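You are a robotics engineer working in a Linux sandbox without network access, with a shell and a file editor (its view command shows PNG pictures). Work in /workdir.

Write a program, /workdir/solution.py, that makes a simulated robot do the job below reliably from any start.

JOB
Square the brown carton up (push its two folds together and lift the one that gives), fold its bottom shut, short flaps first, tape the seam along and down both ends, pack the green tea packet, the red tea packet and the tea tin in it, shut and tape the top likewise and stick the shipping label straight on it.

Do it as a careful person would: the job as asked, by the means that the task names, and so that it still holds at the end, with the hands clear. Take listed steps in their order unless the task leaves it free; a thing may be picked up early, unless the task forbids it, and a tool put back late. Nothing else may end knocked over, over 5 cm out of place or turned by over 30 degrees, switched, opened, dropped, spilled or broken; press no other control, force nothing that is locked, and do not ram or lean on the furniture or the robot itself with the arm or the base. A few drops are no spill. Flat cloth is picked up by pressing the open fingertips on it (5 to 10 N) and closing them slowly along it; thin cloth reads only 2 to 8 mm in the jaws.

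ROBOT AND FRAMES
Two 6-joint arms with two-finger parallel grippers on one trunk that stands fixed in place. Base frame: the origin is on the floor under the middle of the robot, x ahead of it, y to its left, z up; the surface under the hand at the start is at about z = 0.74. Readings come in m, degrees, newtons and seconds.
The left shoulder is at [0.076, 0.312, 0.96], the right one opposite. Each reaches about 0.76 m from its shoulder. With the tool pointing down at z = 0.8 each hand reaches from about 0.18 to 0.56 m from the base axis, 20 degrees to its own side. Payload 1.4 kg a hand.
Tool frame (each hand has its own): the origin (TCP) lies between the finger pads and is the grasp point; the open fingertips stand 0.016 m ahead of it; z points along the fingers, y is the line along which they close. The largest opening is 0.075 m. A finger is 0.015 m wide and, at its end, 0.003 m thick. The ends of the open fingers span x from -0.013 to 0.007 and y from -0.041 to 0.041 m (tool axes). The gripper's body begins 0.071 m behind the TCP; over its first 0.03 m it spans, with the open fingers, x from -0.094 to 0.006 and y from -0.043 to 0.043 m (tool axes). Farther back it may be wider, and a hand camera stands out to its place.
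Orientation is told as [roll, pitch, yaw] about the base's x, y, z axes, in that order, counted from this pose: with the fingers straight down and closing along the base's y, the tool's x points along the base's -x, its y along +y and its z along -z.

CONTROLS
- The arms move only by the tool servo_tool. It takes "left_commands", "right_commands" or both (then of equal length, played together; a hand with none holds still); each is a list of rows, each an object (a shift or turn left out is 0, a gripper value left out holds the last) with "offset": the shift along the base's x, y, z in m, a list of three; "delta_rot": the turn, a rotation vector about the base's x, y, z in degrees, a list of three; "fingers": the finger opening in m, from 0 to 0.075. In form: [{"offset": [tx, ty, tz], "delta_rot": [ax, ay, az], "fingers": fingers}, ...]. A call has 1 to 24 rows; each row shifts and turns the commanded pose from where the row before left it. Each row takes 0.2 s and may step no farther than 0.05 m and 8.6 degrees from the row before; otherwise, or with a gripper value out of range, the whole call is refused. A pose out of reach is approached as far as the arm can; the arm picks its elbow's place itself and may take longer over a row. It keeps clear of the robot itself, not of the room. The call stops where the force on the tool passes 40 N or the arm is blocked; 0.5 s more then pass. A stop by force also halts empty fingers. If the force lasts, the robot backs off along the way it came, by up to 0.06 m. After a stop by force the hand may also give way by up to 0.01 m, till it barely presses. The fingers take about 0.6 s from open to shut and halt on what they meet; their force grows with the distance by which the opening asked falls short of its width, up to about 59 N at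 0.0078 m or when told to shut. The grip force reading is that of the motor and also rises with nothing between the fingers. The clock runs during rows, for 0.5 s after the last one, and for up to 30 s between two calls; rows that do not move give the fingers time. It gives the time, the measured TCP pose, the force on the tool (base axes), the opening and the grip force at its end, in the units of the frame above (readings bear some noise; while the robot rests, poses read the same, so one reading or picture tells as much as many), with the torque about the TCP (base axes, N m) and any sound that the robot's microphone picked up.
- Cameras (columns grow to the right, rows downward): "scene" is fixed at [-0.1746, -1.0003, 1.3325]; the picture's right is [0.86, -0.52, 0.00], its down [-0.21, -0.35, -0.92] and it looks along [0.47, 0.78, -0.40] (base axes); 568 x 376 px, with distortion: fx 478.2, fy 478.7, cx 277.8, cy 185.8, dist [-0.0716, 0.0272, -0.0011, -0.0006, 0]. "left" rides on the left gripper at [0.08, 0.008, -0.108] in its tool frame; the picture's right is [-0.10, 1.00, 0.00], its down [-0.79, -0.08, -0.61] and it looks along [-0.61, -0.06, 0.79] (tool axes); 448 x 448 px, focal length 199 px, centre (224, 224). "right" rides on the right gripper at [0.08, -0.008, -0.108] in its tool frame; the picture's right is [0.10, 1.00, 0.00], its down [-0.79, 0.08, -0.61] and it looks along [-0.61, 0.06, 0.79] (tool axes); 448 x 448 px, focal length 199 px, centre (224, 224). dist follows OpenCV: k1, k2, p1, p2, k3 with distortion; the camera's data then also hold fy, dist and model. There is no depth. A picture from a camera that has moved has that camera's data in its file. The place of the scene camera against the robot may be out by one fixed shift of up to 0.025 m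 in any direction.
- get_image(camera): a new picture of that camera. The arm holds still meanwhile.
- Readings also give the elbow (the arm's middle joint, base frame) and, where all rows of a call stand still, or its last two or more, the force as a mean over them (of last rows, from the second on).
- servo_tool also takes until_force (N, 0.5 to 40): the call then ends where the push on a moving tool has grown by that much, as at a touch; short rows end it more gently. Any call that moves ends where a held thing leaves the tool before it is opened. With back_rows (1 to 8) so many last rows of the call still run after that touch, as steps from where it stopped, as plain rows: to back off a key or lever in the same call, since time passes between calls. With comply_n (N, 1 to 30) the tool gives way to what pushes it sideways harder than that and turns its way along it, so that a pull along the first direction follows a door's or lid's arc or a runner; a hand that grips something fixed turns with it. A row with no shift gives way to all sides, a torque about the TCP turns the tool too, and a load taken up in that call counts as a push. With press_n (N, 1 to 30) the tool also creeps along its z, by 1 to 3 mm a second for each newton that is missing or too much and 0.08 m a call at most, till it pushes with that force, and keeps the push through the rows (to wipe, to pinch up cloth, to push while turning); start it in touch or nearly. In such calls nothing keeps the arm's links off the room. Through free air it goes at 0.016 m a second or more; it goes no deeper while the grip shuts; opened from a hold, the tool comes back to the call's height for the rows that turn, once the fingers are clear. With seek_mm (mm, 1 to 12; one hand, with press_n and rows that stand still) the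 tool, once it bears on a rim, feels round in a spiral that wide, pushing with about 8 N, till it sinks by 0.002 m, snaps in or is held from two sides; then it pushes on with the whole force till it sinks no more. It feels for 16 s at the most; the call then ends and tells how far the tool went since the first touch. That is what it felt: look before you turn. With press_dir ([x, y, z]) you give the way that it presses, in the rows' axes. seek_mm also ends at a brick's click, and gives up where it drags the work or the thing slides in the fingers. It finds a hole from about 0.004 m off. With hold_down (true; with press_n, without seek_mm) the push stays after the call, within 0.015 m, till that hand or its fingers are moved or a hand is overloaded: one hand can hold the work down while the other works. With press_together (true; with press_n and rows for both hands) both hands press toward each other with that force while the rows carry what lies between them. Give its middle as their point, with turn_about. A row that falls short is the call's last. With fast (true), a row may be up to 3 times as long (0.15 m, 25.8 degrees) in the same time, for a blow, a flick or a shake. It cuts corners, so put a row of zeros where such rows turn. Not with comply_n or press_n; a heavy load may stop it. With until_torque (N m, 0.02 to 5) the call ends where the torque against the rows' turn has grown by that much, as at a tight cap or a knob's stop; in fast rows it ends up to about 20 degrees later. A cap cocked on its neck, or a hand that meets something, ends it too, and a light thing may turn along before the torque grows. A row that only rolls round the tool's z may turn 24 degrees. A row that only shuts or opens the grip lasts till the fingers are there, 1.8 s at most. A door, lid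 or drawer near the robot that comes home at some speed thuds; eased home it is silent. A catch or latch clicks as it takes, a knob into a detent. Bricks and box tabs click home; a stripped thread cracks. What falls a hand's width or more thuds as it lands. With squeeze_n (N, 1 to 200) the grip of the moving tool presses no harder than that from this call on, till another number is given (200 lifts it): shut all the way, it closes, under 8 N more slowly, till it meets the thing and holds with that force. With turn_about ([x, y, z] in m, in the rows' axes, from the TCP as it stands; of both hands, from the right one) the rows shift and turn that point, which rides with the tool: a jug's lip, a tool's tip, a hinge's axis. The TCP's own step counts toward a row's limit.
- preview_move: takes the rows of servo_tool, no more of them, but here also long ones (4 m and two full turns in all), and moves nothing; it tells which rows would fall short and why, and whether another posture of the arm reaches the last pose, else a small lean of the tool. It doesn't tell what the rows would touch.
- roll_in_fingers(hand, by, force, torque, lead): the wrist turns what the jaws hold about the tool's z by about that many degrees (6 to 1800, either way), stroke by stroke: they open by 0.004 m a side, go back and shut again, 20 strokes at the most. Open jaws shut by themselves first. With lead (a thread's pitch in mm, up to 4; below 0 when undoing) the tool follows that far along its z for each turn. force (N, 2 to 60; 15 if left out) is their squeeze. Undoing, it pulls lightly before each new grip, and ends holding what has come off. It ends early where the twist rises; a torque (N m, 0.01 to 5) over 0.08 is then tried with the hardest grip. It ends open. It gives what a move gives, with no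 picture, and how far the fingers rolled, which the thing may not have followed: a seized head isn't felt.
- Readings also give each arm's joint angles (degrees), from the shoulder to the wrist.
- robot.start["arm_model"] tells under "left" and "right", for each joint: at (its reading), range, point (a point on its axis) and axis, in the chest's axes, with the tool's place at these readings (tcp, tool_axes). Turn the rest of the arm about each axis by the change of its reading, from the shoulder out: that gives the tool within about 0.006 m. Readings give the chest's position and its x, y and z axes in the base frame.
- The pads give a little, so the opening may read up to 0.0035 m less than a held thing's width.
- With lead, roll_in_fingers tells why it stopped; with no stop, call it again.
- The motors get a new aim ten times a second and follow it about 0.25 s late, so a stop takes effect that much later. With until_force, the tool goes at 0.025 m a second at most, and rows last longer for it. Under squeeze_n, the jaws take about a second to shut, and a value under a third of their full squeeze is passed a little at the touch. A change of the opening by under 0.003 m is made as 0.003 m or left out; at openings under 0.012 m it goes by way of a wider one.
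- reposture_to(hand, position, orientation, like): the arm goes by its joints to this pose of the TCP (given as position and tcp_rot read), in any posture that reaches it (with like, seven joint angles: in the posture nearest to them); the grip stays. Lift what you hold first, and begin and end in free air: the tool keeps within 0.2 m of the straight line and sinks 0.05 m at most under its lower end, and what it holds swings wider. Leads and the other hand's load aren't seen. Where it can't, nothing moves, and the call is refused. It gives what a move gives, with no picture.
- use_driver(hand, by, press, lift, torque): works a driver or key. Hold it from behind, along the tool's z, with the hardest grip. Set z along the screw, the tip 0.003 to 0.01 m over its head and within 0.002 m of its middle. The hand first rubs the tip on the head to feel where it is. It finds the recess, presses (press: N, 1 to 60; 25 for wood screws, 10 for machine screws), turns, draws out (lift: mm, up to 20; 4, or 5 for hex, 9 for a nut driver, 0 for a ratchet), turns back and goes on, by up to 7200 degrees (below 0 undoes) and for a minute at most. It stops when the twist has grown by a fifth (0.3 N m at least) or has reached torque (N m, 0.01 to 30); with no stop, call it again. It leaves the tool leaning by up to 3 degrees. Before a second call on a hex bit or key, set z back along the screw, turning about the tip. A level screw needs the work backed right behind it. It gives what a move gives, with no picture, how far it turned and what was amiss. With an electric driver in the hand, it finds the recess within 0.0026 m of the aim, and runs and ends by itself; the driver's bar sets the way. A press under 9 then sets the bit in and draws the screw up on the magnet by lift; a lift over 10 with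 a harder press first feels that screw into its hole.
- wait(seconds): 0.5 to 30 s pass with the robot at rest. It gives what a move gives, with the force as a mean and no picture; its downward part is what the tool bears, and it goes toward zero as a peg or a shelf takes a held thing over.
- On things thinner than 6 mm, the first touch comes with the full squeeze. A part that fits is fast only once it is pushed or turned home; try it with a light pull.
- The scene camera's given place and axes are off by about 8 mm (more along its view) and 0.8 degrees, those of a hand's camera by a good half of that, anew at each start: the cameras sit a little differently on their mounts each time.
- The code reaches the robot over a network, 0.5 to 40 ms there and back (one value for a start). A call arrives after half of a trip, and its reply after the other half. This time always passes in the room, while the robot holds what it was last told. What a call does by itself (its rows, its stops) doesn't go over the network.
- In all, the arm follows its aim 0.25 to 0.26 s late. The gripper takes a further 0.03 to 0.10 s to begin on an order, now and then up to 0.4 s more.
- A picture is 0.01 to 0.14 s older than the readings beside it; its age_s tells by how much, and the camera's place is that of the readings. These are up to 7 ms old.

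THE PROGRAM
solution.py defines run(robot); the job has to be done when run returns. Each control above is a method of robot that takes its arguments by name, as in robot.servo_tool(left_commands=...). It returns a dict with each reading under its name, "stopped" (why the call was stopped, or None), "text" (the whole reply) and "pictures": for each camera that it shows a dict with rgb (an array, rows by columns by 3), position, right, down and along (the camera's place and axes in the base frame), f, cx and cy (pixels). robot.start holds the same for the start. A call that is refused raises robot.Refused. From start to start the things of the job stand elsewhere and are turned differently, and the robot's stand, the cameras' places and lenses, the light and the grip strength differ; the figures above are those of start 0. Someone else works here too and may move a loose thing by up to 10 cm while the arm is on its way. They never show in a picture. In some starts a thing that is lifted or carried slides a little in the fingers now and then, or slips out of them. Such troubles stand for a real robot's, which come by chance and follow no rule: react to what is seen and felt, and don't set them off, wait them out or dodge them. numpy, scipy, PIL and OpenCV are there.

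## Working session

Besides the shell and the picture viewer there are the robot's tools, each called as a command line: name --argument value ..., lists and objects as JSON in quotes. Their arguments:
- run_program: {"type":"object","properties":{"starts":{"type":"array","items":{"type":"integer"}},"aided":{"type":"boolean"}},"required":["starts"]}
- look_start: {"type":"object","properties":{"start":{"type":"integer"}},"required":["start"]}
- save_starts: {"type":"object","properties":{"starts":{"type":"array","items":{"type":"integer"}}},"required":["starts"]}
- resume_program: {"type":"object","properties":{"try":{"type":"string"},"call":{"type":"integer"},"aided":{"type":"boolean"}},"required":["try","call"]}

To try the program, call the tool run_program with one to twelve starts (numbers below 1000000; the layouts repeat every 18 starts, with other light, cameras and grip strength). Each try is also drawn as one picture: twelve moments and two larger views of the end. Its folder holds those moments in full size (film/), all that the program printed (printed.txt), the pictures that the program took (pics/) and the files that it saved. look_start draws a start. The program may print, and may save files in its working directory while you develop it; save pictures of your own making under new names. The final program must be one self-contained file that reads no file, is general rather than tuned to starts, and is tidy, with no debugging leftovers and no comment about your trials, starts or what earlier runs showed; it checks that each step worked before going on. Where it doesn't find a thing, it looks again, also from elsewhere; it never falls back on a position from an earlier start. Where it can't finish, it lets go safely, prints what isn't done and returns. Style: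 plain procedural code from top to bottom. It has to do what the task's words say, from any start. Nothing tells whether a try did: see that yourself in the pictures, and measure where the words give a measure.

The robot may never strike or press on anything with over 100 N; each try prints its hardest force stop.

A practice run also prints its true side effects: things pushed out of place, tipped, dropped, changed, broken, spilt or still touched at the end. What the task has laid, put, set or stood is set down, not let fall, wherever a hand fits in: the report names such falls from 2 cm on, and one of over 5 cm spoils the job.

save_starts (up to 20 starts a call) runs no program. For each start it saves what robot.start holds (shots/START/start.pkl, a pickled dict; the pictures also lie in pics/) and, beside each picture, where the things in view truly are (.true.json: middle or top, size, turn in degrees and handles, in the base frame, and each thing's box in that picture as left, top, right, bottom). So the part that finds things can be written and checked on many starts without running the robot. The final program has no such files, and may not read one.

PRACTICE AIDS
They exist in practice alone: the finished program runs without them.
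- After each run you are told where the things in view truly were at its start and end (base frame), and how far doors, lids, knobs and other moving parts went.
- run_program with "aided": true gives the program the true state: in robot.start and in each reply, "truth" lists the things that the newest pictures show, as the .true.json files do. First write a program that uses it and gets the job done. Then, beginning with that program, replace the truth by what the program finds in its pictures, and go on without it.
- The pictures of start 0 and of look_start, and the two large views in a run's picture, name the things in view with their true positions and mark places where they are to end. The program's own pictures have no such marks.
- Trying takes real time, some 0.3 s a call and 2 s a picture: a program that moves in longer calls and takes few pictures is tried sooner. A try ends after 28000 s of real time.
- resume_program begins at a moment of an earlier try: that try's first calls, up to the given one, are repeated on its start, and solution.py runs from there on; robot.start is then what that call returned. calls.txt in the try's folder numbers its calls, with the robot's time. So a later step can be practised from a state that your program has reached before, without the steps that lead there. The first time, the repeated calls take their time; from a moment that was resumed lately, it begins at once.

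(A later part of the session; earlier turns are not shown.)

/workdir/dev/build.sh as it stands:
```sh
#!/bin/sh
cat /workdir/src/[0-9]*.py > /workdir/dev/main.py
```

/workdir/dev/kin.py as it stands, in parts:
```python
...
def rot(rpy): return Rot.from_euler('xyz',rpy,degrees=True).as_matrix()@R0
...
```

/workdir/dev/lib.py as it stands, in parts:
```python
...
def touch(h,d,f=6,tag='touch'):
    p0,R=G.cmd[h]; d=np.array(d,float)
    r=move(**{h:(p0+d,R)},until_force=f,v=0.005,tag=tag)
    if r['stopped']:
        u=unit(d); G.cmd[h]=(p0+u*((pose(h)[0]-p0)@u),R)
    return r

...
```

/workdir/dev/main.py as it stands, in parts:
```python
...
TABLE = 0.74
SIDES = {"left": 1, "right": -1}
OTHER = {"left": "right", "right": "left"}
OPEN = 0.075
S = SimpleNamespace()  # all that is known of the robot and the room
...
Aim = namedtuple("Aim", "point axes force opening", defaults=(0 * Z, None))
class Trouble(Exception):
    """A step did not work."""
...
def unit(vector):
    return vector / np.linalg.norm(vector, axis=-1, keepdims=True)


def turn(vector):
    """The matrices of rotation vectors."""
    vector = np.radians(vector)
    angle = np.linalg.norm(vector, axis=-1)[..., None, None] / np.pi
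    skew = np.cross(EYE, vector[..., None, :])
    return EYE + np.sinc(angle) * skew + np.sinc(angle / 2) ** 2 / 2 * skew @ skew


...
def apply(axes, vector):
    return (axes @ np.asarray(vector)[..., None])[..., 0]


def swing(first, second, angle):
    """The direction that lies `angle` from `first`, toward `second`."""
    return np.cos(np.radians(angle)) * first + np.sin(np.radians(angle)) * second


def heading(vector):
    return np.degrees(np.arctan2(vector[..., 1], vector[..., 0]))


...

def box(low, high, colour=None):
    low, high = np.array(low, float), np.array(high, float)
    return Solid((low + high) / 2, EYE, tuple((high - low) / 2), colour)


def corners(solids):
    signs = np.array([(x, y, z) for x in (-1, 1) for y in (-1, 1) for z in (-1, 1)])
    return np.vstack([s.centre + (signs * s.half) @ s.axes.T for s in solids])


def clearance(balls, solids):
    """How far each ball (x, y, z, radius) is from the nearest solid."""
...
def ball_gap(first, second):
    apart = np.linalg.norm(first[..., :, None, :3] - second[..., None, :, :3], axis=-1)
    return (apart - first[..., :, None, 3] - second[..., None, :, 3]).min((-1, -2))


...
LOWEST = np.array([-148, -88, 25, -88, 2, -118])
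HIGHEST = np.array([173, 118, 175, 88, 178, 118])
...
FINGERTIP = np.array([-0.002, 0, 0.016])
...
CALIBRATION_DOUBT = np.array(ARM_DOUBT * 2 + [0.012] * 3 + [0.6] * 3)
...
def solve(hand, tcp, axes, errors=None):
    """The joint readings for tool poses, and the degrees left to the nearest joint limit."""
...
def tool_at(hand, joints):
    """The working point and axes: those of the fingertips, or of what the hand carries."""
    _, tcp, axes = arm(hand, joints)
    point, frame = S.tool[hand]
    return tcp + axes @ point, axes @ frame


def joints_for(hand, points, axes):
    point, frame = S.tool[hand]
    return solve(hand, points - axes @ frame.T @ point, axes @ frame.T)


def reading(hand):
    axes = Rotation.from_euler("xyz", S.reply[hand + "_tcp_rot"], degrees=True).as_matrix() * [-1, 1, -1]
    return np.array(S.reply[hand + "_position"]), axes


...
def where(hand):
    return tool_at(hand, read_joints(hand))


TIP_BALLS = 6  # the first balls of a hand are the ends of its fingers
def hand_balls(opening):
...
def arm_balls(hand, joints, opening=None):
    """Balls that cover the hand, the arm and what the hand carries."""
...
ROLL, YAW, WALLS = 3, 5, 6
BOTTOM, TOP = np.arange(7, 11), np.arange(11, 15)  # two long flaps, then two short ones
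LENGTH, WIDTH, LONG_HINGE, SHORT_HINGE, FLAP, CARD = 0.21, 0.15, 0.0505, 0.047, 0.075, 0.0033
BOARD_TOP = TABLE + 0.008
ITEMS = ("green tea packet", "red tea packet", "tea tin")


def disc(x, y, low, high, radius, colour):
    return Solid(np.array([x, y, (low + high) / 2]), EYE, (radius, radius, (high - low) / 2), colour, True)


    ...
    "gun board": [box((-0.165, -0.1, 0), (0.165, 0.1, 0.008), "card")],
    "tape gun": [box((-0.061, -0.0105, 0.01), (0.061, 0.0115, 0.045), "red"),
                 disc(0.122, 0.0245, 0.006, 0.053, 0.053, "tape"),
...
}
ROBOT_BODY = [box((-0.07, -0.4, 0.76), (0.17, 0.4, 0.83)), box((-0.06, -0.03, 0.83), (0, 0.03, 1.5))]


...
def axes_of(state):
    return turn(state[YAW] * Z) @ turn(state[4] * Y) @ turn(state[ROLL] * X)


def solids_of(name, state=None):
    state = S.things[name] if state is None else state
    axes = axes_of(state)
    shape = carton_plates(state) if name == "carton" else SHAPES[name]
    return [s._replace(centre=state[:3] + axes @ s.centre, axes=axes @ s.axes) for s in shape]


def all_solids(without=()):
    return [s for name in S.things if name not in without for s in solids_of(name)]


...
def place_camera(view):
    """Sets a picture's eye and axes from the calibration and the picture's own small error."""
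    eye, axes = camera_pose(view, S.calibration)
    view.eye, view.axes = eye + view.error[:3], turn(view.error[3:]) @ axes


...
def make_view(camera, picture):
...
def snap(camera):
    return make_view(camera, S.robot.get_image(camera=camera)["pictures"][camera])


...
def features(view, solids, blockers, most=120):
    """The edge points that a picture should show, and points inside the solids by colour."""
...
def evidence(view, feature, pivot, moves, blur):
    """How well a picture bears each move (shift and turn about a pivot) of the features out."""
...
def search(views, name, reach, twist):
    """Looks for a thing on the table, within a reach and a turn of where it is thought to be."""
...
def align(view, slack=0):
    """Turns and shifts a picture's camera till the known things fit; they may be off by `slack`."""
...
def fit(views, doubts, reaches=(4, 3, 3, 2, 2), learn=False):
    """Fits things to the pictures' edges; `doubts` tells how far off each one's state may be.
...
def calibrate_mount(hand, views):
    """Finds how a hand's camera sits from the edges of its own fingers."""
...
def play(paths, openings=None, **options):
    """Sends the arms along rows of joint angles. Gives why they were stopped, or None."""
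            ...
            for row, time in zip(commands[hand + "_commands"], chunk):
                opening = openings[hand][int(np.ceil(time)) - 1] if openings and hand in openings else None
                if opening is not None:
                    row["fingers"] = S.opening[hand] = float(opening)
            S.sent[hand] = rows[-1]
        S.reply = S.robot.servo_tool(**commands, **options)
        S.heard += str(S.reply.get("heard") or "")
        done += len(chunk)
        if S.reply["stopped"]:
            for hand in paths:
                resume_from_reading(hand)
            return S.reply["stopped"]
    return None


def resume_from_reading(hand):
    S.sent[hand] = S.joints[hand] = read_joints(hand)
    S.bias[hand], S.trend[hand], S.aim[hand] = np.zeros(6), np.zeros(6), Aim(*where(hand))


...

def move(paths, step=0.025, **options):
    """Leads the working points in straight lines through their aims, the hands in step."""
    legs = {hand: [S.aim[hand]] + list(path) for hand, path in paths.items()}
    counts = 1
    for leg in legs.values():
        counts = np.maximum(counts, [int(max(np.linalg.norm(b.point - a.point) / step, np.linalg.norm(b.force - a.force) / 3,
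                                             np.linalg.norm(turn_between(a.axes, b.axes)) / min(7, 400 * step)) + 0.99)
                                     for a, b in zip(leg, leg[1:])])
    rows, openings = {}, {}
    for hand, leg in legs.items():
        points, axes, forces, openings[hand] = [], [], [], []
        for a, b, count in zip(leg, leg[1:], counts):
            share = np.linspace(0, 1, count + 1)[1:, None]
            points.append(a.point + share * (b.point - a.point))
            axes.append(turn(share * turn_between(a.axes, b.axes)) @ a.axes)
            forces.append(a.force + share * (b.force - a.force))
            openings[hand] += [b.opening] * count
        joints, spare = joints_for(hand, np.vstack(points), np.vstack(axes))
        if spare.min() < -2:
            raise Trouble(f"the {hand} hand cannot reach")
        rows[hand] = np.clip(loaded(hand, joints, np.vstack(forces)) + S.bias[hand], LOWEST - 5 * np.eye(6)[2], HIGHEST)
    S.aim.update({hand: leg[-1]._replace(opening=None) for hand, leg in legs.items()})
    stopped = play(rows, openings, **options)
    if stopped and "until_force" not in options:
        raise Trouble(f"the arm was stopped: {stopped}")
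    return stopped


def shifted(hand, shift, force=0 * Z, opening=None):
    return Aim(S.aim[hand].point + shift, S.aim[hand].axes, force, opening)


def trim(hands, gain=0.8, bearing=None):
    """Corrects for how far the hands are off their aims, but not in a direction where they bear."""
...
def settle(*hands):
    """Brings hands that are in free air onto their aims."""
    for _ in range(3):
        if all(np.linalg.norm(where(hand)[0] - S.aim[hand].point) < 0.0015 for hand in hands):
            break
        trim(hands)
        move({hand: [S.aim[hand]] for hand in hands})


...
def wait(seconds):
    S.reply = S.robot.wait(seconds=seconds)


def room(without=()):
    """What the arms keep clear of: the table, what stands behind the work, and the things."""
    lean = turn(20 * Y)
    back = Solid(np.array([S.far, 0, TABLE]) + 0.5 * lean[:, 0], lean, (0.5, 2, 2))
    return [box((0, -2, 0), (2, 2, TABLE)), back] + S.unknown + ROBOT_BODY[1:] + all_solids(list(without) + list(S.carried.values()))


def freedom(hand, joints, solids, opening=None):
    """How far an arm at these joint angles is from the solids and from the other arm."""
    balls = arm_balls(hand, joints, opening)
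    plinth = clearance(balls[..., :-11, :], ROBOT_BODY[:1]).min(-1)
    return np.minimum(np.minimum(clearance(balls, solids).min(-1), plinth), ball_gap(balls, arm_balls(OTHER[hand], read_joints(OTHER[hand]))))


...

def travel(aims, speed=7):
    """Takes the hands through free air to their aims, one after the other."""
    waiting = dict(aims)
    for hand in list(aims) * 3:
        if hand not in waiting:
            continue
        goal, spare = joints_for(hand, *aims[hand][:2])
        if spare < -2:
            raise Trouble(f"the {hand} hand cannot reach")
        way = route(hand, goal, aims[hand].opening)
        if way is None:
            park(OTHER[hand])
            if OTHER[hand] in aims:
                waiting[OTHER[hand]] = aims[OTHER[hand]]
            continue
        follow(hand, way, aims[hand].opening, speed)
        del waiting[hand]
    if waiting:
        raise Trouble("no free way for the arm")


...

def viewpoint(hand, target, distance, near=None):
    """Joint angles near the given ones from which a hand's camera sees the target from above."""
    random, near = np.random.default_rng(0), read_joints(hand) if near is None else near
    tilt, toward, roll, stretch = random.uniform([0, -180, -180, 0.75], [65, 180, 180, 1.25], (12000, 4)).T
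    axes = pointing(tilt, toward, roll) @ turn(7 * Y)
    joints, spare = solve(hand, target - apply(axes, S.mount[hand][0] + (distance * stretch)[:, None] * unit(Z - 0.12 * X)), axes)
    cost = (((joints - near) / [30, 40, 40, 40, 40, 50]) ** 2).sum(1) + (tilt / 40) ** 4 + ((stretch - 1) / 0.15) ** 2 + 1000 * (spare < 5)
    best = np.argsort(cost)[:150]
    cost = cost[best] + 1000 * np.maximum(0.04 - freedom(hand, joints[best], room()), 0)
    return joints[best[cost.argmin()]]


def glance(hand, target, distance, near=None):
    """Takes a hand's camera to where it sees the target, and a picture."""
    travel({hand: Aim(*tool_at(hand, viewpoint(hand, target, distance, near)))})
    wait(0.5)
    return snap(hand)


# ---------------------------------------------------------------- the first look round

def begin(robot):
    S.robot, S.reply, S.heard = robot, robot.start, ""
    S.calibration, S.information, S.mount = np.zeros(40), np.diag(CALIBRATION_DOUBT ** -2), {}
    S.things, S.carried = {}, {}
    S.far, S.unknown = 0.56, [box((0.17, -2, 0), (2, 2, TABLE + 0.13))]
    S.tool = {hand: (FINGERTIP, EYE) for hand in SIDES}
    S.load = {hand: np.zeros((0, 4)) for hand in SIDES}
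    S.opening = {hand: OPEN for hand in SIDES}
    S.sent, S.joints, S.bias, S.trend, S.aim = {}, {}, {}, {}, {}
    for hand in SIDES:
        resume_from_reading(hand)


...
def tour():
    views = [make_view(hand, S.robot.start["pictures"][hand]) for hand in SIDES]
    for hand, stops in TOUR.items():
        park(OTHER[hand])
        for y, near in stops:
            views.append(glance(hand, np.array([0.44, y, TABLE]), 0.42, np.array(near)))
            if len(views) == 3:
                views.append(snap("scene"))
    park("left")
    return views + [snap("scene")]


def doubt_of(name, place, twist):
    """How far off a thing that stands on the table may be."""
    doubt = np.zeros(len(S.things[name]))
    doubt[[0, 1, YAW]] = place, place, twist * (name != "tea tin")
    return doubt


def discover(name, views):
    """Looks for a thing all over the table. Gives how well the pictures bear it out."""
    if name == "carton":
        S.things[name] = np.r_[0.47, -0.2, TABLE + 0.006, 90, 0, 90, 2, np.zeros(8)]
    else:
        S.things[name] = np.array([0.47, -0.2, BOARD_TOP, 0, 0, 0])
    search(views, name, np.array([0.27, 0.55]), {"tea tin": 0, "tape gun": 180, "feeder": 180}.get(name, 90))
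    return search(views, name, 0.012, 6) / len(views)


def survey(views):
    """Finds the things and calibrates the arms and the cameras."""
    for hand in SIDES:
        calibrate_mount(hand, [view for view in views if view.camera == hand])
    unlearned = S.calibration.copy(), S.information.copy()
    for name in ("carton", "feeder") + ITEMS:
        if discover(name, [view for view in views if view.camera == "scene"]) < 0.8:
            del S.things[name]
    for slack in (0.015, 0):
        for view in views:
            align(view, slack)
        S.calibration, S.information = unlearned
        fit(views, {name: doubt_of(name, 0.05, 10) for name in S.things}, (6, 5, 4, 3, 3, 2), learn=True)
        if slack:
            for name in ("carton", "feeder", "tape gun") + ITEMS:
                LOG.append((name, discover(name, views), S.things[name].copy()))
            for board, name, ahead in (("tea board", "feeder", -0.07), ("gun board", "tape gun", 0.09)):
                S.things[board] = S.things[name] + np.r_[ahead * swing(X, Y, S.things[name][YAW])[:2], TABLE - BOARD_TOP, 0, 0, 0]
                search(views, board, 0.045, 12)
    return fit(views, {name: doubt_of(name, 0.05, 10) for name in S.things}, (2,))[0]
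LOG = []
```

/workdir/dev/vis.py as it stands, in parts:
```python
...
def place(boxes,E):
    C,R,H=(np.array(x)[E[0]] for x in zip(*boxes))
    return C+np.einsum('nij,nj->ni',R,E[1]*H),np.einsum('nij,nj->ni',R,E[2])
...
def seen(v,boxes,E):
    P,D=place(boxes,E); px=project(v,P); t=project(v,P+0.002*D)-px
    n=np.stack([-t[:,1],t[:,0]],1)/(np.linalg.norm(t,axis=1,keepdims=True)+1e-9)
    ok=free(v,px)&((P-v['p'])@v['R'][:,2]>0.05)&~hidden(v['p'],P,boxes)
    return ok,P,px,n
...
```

```bash
cd /workdir; python3 - <<'E'
p='src/2_things.py'; s=open(p).read()
a=s.index('    "tape gun": ['); b=s.index('}\nROBOT_BODY')
s=s[:a]+'''    "tape gun": [box((-0.29, 0.0255, -0.019), (-0.166, 0.0465, 0.0155), "red"),  # the handle; the roller is the origin
                 disc(-0.1055, 0.0608, -0.022, 0.0245, 0.0536, "tape"),
                 disc(-0.1055, 0.0608, 0.021, 0.0259, 0.0368, "red"),
                 disc(0, 0, -0.024, 0.025, 0.012, None)],
'''+s[b:]
s=s.replace('''def all_solids(''','''def resting(name, state):
    """The state raised or lowered till the thing stands on the table."""
    state = state.copy()
    state[2] += TABLE - corners(solids_of(name, state))[:, 2].min()
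    return state


def all_solids(''')
open(p,'w').write(s)

p='src/4_motion.py'; s=open(p).read()
a=s.index('def move(paths'); b=s.index('    counts = 1')
s=s[:a]+'''def move(*moments, step=0.025, **options):
    """Leads the hands in straight lines through the aims of the moments.

    A moment is a dict with an aim for each moving hand and, where that changes, the carton's state."""
    legs = {hand: [S.aim[hand]] + [moment[hand] for moment in moments] for hand in SIDES if hand in moments[0]}
'''+s[b:]
s=s.replace('''    stopped = play(rows, openings, **options)
    if stopped and "until''','''    stopped = play(rows, openings, **options)
    if "carton" in moments[-1]:
        S.things["carton"] = moments[-1]["carton"].copy()
    if stopped and "until''')
s=s.replace("move({hand: [S.aim[hand]] for hand in hands})","move({hand: S.aim[hand] for hand in hands})")
s=s.replace('''        if S.reply["stopped"]:
            for hand in paths:
                resume_from_reading(hand)
            return S.reply["stopped"]
    return None
''','''        if S.reply["stopped"]:
            for hand in paths:
                resume_from_reading(hand)
            break
    for hand, name in S.carried.items():
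        point, axes = where(hand)
        S.things[name] = np.r_[point, Rotation.from_matrix(axes).as_euler("xyz", degrees=True)]
    return S.reply["stopped"]
''')
s=s.replace('''def shifted(hand''','''def use(hand, point=FINGERTIP, frame=EYE):
    """Makes another point and other axes of the tool the ones that aims refer to."""
    old_point, old_frame = S.tool[hand]
    axes = S.aim[hand].axes @ old_frame.T
    S.aim[hand] = S.aim[hand]._replace(point=S.aim[hand].point + axes @ (point - old_point), axes=axes @ frame)
    S.tool[hand] = point, frame


def shifted(hand''')
s=s.replace('''def travel(aims, speed=7):
    """Takes the hands through free air to their aims, one after the other."""
    waiting = dict(aims)
''','''def travel(moment, speed=7):
    """Takes the hands through free air to their aims, one after the other."""
    aims = {hand: moment[hand] for hand in SIDES if hand in moment}
    waiting = dict(aims)
''')
s=s.replace('''def viewpoint(''','''def adapt(moments, leeway, tools=None, without=()):
    """Turns the hands about their fingertips as little as reach and room ask for, through all moments.

    `leeway` gives for each hand the turns (in its axes) that cost 1 each. Gives the cost and the tools."""
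    tools = {hand: (FINGERTIP, EYE) for hand in leeway} | (tools or {})
    solids = room(["carton", *without]) + ROBOT_BODY[:1]
    cartons = [solids_of("carton", moment.get("carton")) for moment in moments]
    columns = np.cumsum([0] + [len(turns) for turns in leeway.values()])

    def tool_for(hand, shares):
        twist = np.broadcast_to(EYE, (len(shares), 3, 3))
        for share, vector in zip(shares.T, leeway[hand]):
            twist = turn(-share[:, None] * vector) @ twist
        return FINGERTIP + twist @ (tools[hand][0] - FINGERTIP), twist @ tools[hand][1]

    def cost(trials):
        total, balls = (trials ** 2).sum(1), {}
        for hand, first, last in zip(leeway, columns, columns[1:]):
            point, frame = tool_for(hand, trials[:, first:last])
            opening = S.opening[hand]
            for k, moment in enumerate(moments):
                if hand in moment:
                    opening = opening if moment[hand].opening is None else moment[hand].opening
                    axes = moment[hand].axes @ np.swapaxes(frame, 1, 2)
                    joints, spare = solve(hand, moment[hand].point - apply(axes, point), axes)
                    balls[hand, k] = arm_balls(hand, joints, opening)
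                    gap = clearance(balls[hand, k][:, TIP_BALLS:len(hand_balls(0))], cartons[k] + solids).min(1)
                    gap = np.minimum(gap, clearance(balls[hand, k][:, -11:], cartons[k] + solids[:-1]).min(1) - 0.01)
                    gap = np.minimum(gap, clearance(balls[hand, k][:, 2:TIP_BALLS], solids[1:]).min(1) + 0.006)
                    if (OTHER[hand], k) in balls:
                        gap = np.minimum(gap, ball_gap(balls[hand, k], balls[OTHER[hand], k]) + 0.002)
                    total += (np.maximum(8 - spare, 0) / 2) ** 2 + (np.maximum(0.008 - gap, 0) / 0.003) ** 2
        return total

    random, best = np.random.default_rng(0), np.zeros((1, columns[-1]))
    for scale in (1, 1, 0.7, 0.5, 0.35, 0.25, 0.15, 0.1):
        if cost(best[:1])[0] < 0.3:
            break
        spread = scale * random.normal(size=(120, columns[-1])) * (random.random((120, columns[-1])) < 0.7)
        trials = np.vstack([best, best[random.integers(len(best), size=120)] + spread])
        best = trials[np.argsort(cost(trials))[:5]]
    return cost(best[:1])[0], {hand: tuple(part[0] for part in tool_for(hand, best[:1, first:last]))
                               for hand, first, last in zip(leeway, columns, columns[1:])}


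def viewpoint(''')
s=s.replace('''    travel({hand: Aim(*tool_at(hand, viewpoint(hand, target, distance, near)))})
    wait(0.5)
    return snap(hand)
''','''    travel({hand: Aim(*tool_at(hand, viewpoint(hand, target, distance, near)))})
    wait(0.5)
    return snap(hand)


def back_off():
    """Takes the hands out of touch."""
    for hand in SIDES:
        resume_from_reading(hand)
        if freedom(hand, S.joints[hand], room()) < 0.015:
            ways = [0.05 * unit(Z * rise - reading(hand)[1][:, 2]) for rise in (0.2, 1, 5)]
            joints, spare = joints_for(hand, S.aim[hand].point + ways, np.array([S.aim[hand].axes] * 3))
            best = np.argmax(freedom(hand, joints, room()) + np.minimum(spare, 0))
            play({hand: np.linspace(S.joints[hand], np.clip(joints[best], LOWEST, HIGHEST), 6)[1:]})
            resume_from_reading(hand)
''')
open(p,'w').write(s)

p='src/5_survey.py'; s=open(p).read()
a=s.index('def discover(')
s=s[:a]+'''def discover(name, views):
    """Looks for a thing all over the table. Gives how well the pictures bear it out."""
    if name == "carton":
        S.things[name] = np.r_[0.47, -0.2, TABLE + 0.006, 90, 0, 90, 2, np.zeros(8)]
    else:
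        S.things[name] = resting(name, np.array([0.47, -0.2, 0, 0, 0, 0])) + np.r_[0, 0, BOARD_TOP - TABLE, 0, 0, 0]
    if name == "tape gun":
        S.things[name][2] = GUN_HEIGHT
    search(views, name, np.array([0.3, 0.55]), {"tea tin": 0, "tape gun": 180, "feeder": 180}.get(name, 90))
    return search(views, name, 0.012, 6) / len(views)


def recognise(views):
    """Finds the things in the pictures and calibrates the arms and the cameras by them."""
    for hand in SIDES:
        calibrate_mount(hand, [view for view in views if view.camera == hand])
    unlearned = S.calibration.copy(), S.information.copy()
    for name in ("carton", "feeder") + ITEMS:
        if discover(name, [view for view in views if view.camera == "scene"]) < 0.8:
            del S.things[name]
    for slack in (0.015, 0):
        for view in views:
            align(view, slack)
        S.calibration, S.information = unlearned
        found, _ = fit(views, {name: doubt_of(name, 0.05, 10) for name in S.things}, (6, 5, 4, 3, 3, 2), learn=True)
        if slack:
            for name in ("carton", "feeder", "tape gun") + ITEMS:
                discover(name, views)
            for board, name, offset in (("tea board", "feeder", [-0.07, 0, 0]), ("gun board", "tape gun", [-0.14, 0.048, 0])):
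                state = S.things[name]
                S.things[board] = np.r_[(state[:3] + axes_of(state) @ offset)[:2], TABLE, state[3:]]
                search(views, board, 0.045, 12)
    return found


def lay_out():
    """Notes the free stretch of the table between the two boards, and the place to work at."""
    tea, gun = corners(solids_of("tea board")), corners(solids_of("gun board"))
    S.near, S.far = min(tea[:, 0].min(), gun[:, 0].min()), max(tea[:, 0].max(), gun[:, 0].max()) + 0.015
    S.right_end, S.left_end = gun[:, 1].max(), tea[:, 1].min()
    S.unknown = [box((S.near - 0.02, tea[:, 1].max() + 0.02, 0), (2, 2, TABLE + 0.065))]
    S.spot = np.array([max(min(0.42, S.far - 0.2), S.near + 0.075), min(-0.16, S.left_end - 0.18), 0])
    S.gun_home = S.things["tape gun"].copy()


def survey():
    found = recognise(tour())
    if min(found.values()) < 0.3:
        weakest = min(found, key=found.get)
        begin(S.robot)
        raise Trouble(f"the {weakest} was not found")
    lay_out()
'''
s=s.replace('''        S.things[name] = resting(name, np.array([0.47, -0.2, 0, 0, 0, 0])) + np.r_[0, 0, BOARD_TOP - TABLE, 0, 0, 0]
    if name == "tape gun":
        S.things[name][2] = GUN_HEIGHT
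''','''        S.things[name] = np.array([0.47, -0.2, GUN_HEIGHT if name == "tape gun" else BOARD_TOP, 0, 0, 0])
''')
s=s.replace('''def begin(robot):
    S.robot, S.reply, S.heard = robot, robot.start, ""
    S.calibration, S.information, S.mount = np.zeros(40), np.diag(CALIBRATION_DOUBT ** -2), {}
    S.things, S.carried = {}, {}
''','''def begin(robot):
    S.robot, S.reply, S.heard, S.mount = robot, robot.start, "", {}
    S.calibration, S.things, S.carried = np.zeros(40), {}, {}
''').replace('''        resume_from_reading(hand)


# For''','''        resume_from_reading(hand)
        make_view(hand, robot.start["pictures"][hand])


# For''').replace('''    views = [make_view(hand, S.robot.start["pictures"][hand]) for hand in SIDES]
''','''    views = [snap(hand) for hand in SIDES]
''').replace('''    for hand in SIDES:
        calibrate_mount(''','''    S.calibration, S.information, S.things = np.zeros(40), np.diag(CALIBRATION_DOUBT ** -2), {}
    for view in views:
        place_camera(view)
    for hand in SIDES:
        calibrate_mount(''').replace('''        weakest = min(found, key=found.get)
        begin(S.robot)
        raise Trouble(f"the {weakest} was not found")''','''        S.calibration, S.things = np.zeros(40), {}
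        raise Trouble(f"the {min(found, key=found.get)} was not found")''')
s+='''

# ---------------------------------------------------------------- looking again

def best_state(views, name, states, parts):
    """The state at which the pictures bear these parts of a thing out best."""
    others, scores = all_solids([name]) + ROBOT_BODY, []
    for state in states:
        solids = solids_of(name, state)
        blockers = others + [solid for k, solid in enumerate(solids) if k not in parts]
        scores.append(sum(evidence(view, features(view, [solids[k] for k in parts], blockers), state[:3], np.zeros((1, 6)), 3)[0]
                          for view in views))
    return states[int(np.argmax(scores))].copy()


def locate(views, name):
    """Finds a thing where it was thought to be, or farther off if it fits clearly better there."""
    before = S.things[name].copy()
    search(views, name, 0.13, 45 * (name != "tea tin"))
    far_score, far_state = search(views, name, 0.01, 4 * (name != "tea tin")), S.things[name]
    S.things[name] = before
    if search(views, name, 0.015, 5 * (name != "tea tin")) < far_score - 0.15:
        S.things[name] = far_state


def measure(views, name, flaps, walls):
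    """Fits a thing to the pictures, the carton with its flaps or walls. Tells whether it is well seen."""
    doubt = doubt_of(name, 0.01, 3)
    if walls:
        S.things[name] = best_state(views, name, [lying(angle) for angle in range(2, 120, 4)], range(3, 12))
        doubt[[2, WALLS]] = 0.003, 4
    locate(views, name)
    for flap in flaps:
        states = np.repeat([S.things[name]], 30, 0)
        states[:, flap] = np.linspace(-45, 100, 30)
        S.things[name] = best_state(views, name, states, [3 * ((flap - BOTTOM[0]) % 4) + 1 + (flap >= TOP[0])])
        doubt[flap] = 5
    if name == "carton":
        doubt[WALLS] = max(doubt[WALLS], 1)
    landmarks = {other: doubt_of(other, 0.0007, 0.3) for other in S.things if other not in S.carried.values()}
    found, unsure = fit(views, landmarks | {name: doubt})
    return found[name] > 0.3 and unsure[name][:2].max() < 0.002


def look(name, flaps=(), walls=False):
    """Finds a thing again, if need be from elsewhere. Tells whether it and the hands stayed put."""
    before = S.things[name].copy()
    wait(0.5)
    views = [snap(camera) for camera in ("scene", *SIDES)]
    if measure(views, name, flaps, walls):
        return np.linalg.norm(S.things[name][:2] - before[:2]) < 0.015 and abs(S.things[name][YAW] - before[YAW]) < 8
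    for hand in ("right", "left"):
        if hand not in S.carried:
            S.things[name] = before.copy()
            views.append(glance(hand, corners(solids_of(name)).mean(0), 0.35))
            if measure(views, name, flaps, walls):
                return False
    S.things[name] = before
    raise Trouble(f"the {name} was not found")


def approach(plan, leeway, name="carton", tools=None):
    """Takes the hands to the first moment of a plan, and plans anew by a last look from there."""
    for _ in range(4):
        moments = plan()
        for hand, tool in adapt(moments, leeway, tools)[1].items():
            use(hand, *tool)
        travel(moments[0])
        if look(name):
            return plan()
    raise Trouble(f"the {name} does not stay where it is")
'''
open(p,'w').write(s)
p='src/2_things.py'; s=open(p).read()
s=s.replace("BOARD_TOP = TABLE + 0.008\n","BOARD_TOP = TABLE + 0.008\nGUN_HEIGHT = BOARD_TOP + 0.029\n")
open(p,'w').write(s)
p='src/1_base.py'; s=open(p).read()
s=s.replace('''def box(low''','''def leaning(along, sideways, ahead, twist):
    """Tool axes that point down and close along a direction, then lean toward it, lean ahead and twist."""
    return turn((heading(along) - 90 + twist) * Z) @ turn((180 - ahead) * Y) @ turn(-sideways * X)


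def box(low''')
open(p,'w').write(s)
E
cat > src/6_square.py <<'E'
# ---------------------------------------------------------------- squaring the carton up

ANY_WAY = [15 * X, 15 * Y, 30 * Z]  # the leeway of a hand that works with its shut fingertips


def carton_axes():
    along = swing(X, Y, S.things["carton"][YAW])
    return S.things["carton"][:3].copy(), along, np.cross(along, Z)


def placed(point, yaw, roll=None):
    """The carton's state when it stands at another place."""
    state = S.things["carton"].copy()
    state[[0, 1, ROLL, YAW]] = point[0], point[1], state[ROLL] if roll is None else roll, yaw
    return resting("carton", state)


def lying(walls):
    """The state of the carton on its side at another angle of the walls; the lowest wall stays."""
    state, along = S.things["carton"].copy(), carton_axes()[1]
    state[:3] += WIDTH / 2 * (swing(-along, Z, walls) - swing(-along, Z, state[WALLS]))
    state[WALLS] = walls
    return resting("carton", state)


def lower_hinge():
    """The middle of the hinge about which the right wall of the lying carton rises."""
    centre, along, _ = carton_axes()
    return centre - WIDTH / 2 * swing(-along, Z, S.things["carton"][WALLS]) - LENGTH / 2 * along


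def drag_flat(goal):
    """Slides the flat carton with two fingertips to a place, square to the robot."""
    def plan():
        centre, along, _ = carton_axes()
        start, end = np.r_[centre[:2], TABLE + 0.011], np.r_[goal[:2], TABLE + 0.011]
        before, after = leaning(along, 0, 12, 0), leaning(Y, 0, 12, 0)
        return [dict(right=Aim(start + 0.07 * Z, before, opening=OPEN)), dict(right=Aim(start + 0.01 * Z, before)),
                dict(right=Aim(start, before, -7 * Z)),
                dict(right=Aim(end, after, 2 * unit(end - start) - 7 * Z), carton=placed(goal, 90)),
                dict(right=Aim(end + 0.08 * Z, after))]

    _, near, *slide, away = approach(plan, {"right": [20 * Y]})
    move(near)
    settle("right")
    move(*slide, step=0.01)
    move(away)


def open_up(lift, hardest):
    """Pushes the two folds together and lifts the right one till the walls stand."""
    def stop(push):
        along = carton_axes()[1]
        return Aim(foot, leaning(along, -35, 8, 15), -0.7 * push * along - 10 * Z, 0)

    def plan():
        hinge, along = lower_hinge() * [1, 1, 0] + TABLE * Z, carton_axes()[1]
        left, right = hinge + (LENGTH + 0.009) * along, hinge - (WIDTH + 0.012) * along + lift * Z
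        moments = [dict(left=Aim(left + rise * Z, leaning(along, -35, 8, 15), opening=0),
                        right=Aim(right + rise * Z, leaning(along, 0, 8, -15), opening=0)) for rise in (0.07, 0.016, 0)]
        return moments + [dict(moments[-1], right=Aim(hinge + 0.135 * Z, leaning(along, 30, 8, -15)), carton=lying(90))]

    _, near, down, _ = approach(plan, {"left": ANY_WAY, "right": [20 * Y]})
    along, foot, fold = carton_axes()[1], down["left"].point, down["right"].point + 0.014 * carton_axes()[1]
    move(near)
    settle("left", "right")
    move(dict(down, left=stop(0)), step=0.005)
    trim(["right"])
    for push in range(5, hardest + 1, 5):
        move(dict(left=stop(push), right=Aim(fold + 0.0004 * push * Z, down["right"].axes, push * along)), step=0.006)
        advance = (where("right")[0] - fold) @ along
        if advance > 0.02:
            raise Trouble("the fingertip slipped over the fold")
        trim(["right"], 0.7, along)
        fold = fold + advance * along
    S.things["carton"][:3] += along * ((fold - lower_hinge()) @ along + WIDTH + 0.003)
    hinge = lower_hinge() - 0.003 * along

    def rising(angle, push, radius, lean):
        return dict(left=stop(push), right=Aim(hinge + radius * swing(-along, Z, angle), leaning(along, lean, 8, -15), push * along))

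    move(*[rising(angle, push, WIDTH - 0.0002 * angle, angle / 3)
           for angle, push in ((10, 20), (15, 14), (22, 10), (30, 8), (45, 6), (60, 4), (75, 3), (90, 3), (96, 3))], step=0.012)
    move(*[rising(angle, 0, 0.132, 30) for angle in (85, 70, 55, 40, 30)], step=0.012)
    move(dict(left=stop(0), right=shifted("right", 0.05 * Z - 0.03 * along), carton=lying(40)))


def crease(farthest):
    """Folds the walls on beyond square and holds them, so that they spring back to square."""
    def plan():
        hinge, along = lower_hinge(), carton_axes()[1]
        slide = max(hinge[1] + LENGTH - S.spot[1] - LENGTH / 2 - 0.02, 0) * along
        foot = (hinge + (LENGTH + 0.009) * along) * [1, 1, 0] + TABLE * Z
        pushed = placed(S.things["carton"][:3] - slide, heading(along))
        return [dict(left=Aim(point, leaning(along, -35, 8, 15), opening=0), carton=state) for point, state in (
            (foot + 0.03 * along + 0.05 * Z, S.things["carton"]), (foot + 0.004 * (along + Z), S.things["carton"]),
            (foot - slide - 0.003 * along + 0.004 * Z, pushed))]

    def stop(moment):
        return dict(moment, left=Aim(foot.point - 0.004 * Z, foot.axes, -5 * Z))

    def pushing(angle, gap=0):
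        axes = leaning(along, 40, 15, -10)
        point = hinge + 0.117 * swing(-along, Z, angle) + (CARD + gap) * swing(-Z, -along, angle) + 0.03 * axes[:, 1]
        return dict(right=Aim(point - 3 * gap * axes[:, 2], axes, 2.5 * along * (gap == 0), 0.06), carton=lying(angle))

    def pressing(angle, force):
        axes = leaning(along, np.interp(angle, [95, 125], [40, 5]), 15, -10)
        point = hinge + WIDTH * swing(-along, Z, angle) + 0.046 * along + CARD * Z - 0.03 * axes[:, 1]
        return dict(right=Aim(point, axes, force, 0.06), carton=lying(angle))

    slide = plan()
    if np.linalg.norm(where("left")[0] - slide[1]["left"].point) > 0.025:
        slide = approach(plan, {"left": ANY_WAY})
    move(*slide[1:], step=0.008)
    foot = slide[-1]["left"]
    move(stop({}))
    if not look("carton", walls=True):
        raise Trouble("the carton is not where it was pushed to")
    hinge, along, start = lower_hinge(), carton_axes()[1], S.things["carton"][WALLS]
    rise = [pushing(angle) for angle in np.linspace(start, 88, 5)] + [pressing(92, 2.5 * along - 8 * Z)]
    over = [pressing(angle, np.interp(angle, [90, 110], [2.5, 1]) * along - 8 * Z) for angle in np.linspace(100, farthest, 5)]
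    use("right", *adapt([pushing(start, 0.02)] + rise + over, {"right": [15 * Y]})[1]["right"])
    travel(pushing(start, 0.02))
    settle("right")
    move(*rise, step=0.012)
    move(dict(left=Aim(foot.point + 0.008 * along + 0.01 * Z, foot.axes)))
    move(dict(left=shifted("left", 0.01 * along + 0.17 * Z)))
    move(dict(left=shifted("left", 0.08 * along + 0.04 * Z)))
    move(*over, step=0.012)
    wait(30)
    wait(30)
    axes = over[-1]["right"].axes
    back = [pressing(angle, -3 * Z) for angle in np.linspace(farthest, 93, 6)[1:]]
    move(*[dict(moment, right=moment["right"]._replace(axes=axes)) for moment in back], step=0.008)
    move(dict(right=shifted("right", 0.07 * Z), carton=lying(90)))
    wait(10)


def square_up():
    look("carton", walls=True)
    if S.things["carton"][WALLS] < 20:
        goal = np.array([S.spot[0], S.right_end + 0.023 + (LENGTH + WIDTH) / 2, 0])
        for _ in range(3):
            miss = np.abs(S.things["carton"][[0, 1, YAW]] - [*goal[:2], 90])
            if np.all(miss < [0.025, 0.008, 5]):
                break
            drag_flat(goal)
            look("carton")
        open_up(*[(0.002, 25), (0.004, 30), (0.001, 30)][S.attempt % 3])
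        look("carton", walls=True)
    if S.things["carton"][WALLS] < 20:
        raise Trouble("the carton did not open")
    if S.things["carton"][WALLS] < 84:
        crease(135)
        look("carton", walls=True)
    if abs(S.things["carton"][WALLS] - 90) > 7:
        raise Trouble("the carton is not square")


E
python3 - <<'E'
import sys; sys.path.insert(0,'/workdir/dev')
import os; os.system('/workdir/dev/build.sh')
from main import *
import kin
print(np.abs(leaning(Y,-35,8,15)-kin.rot([-35,-8,15])).max())
E
```

```text
3.3306690738754696e-16
```

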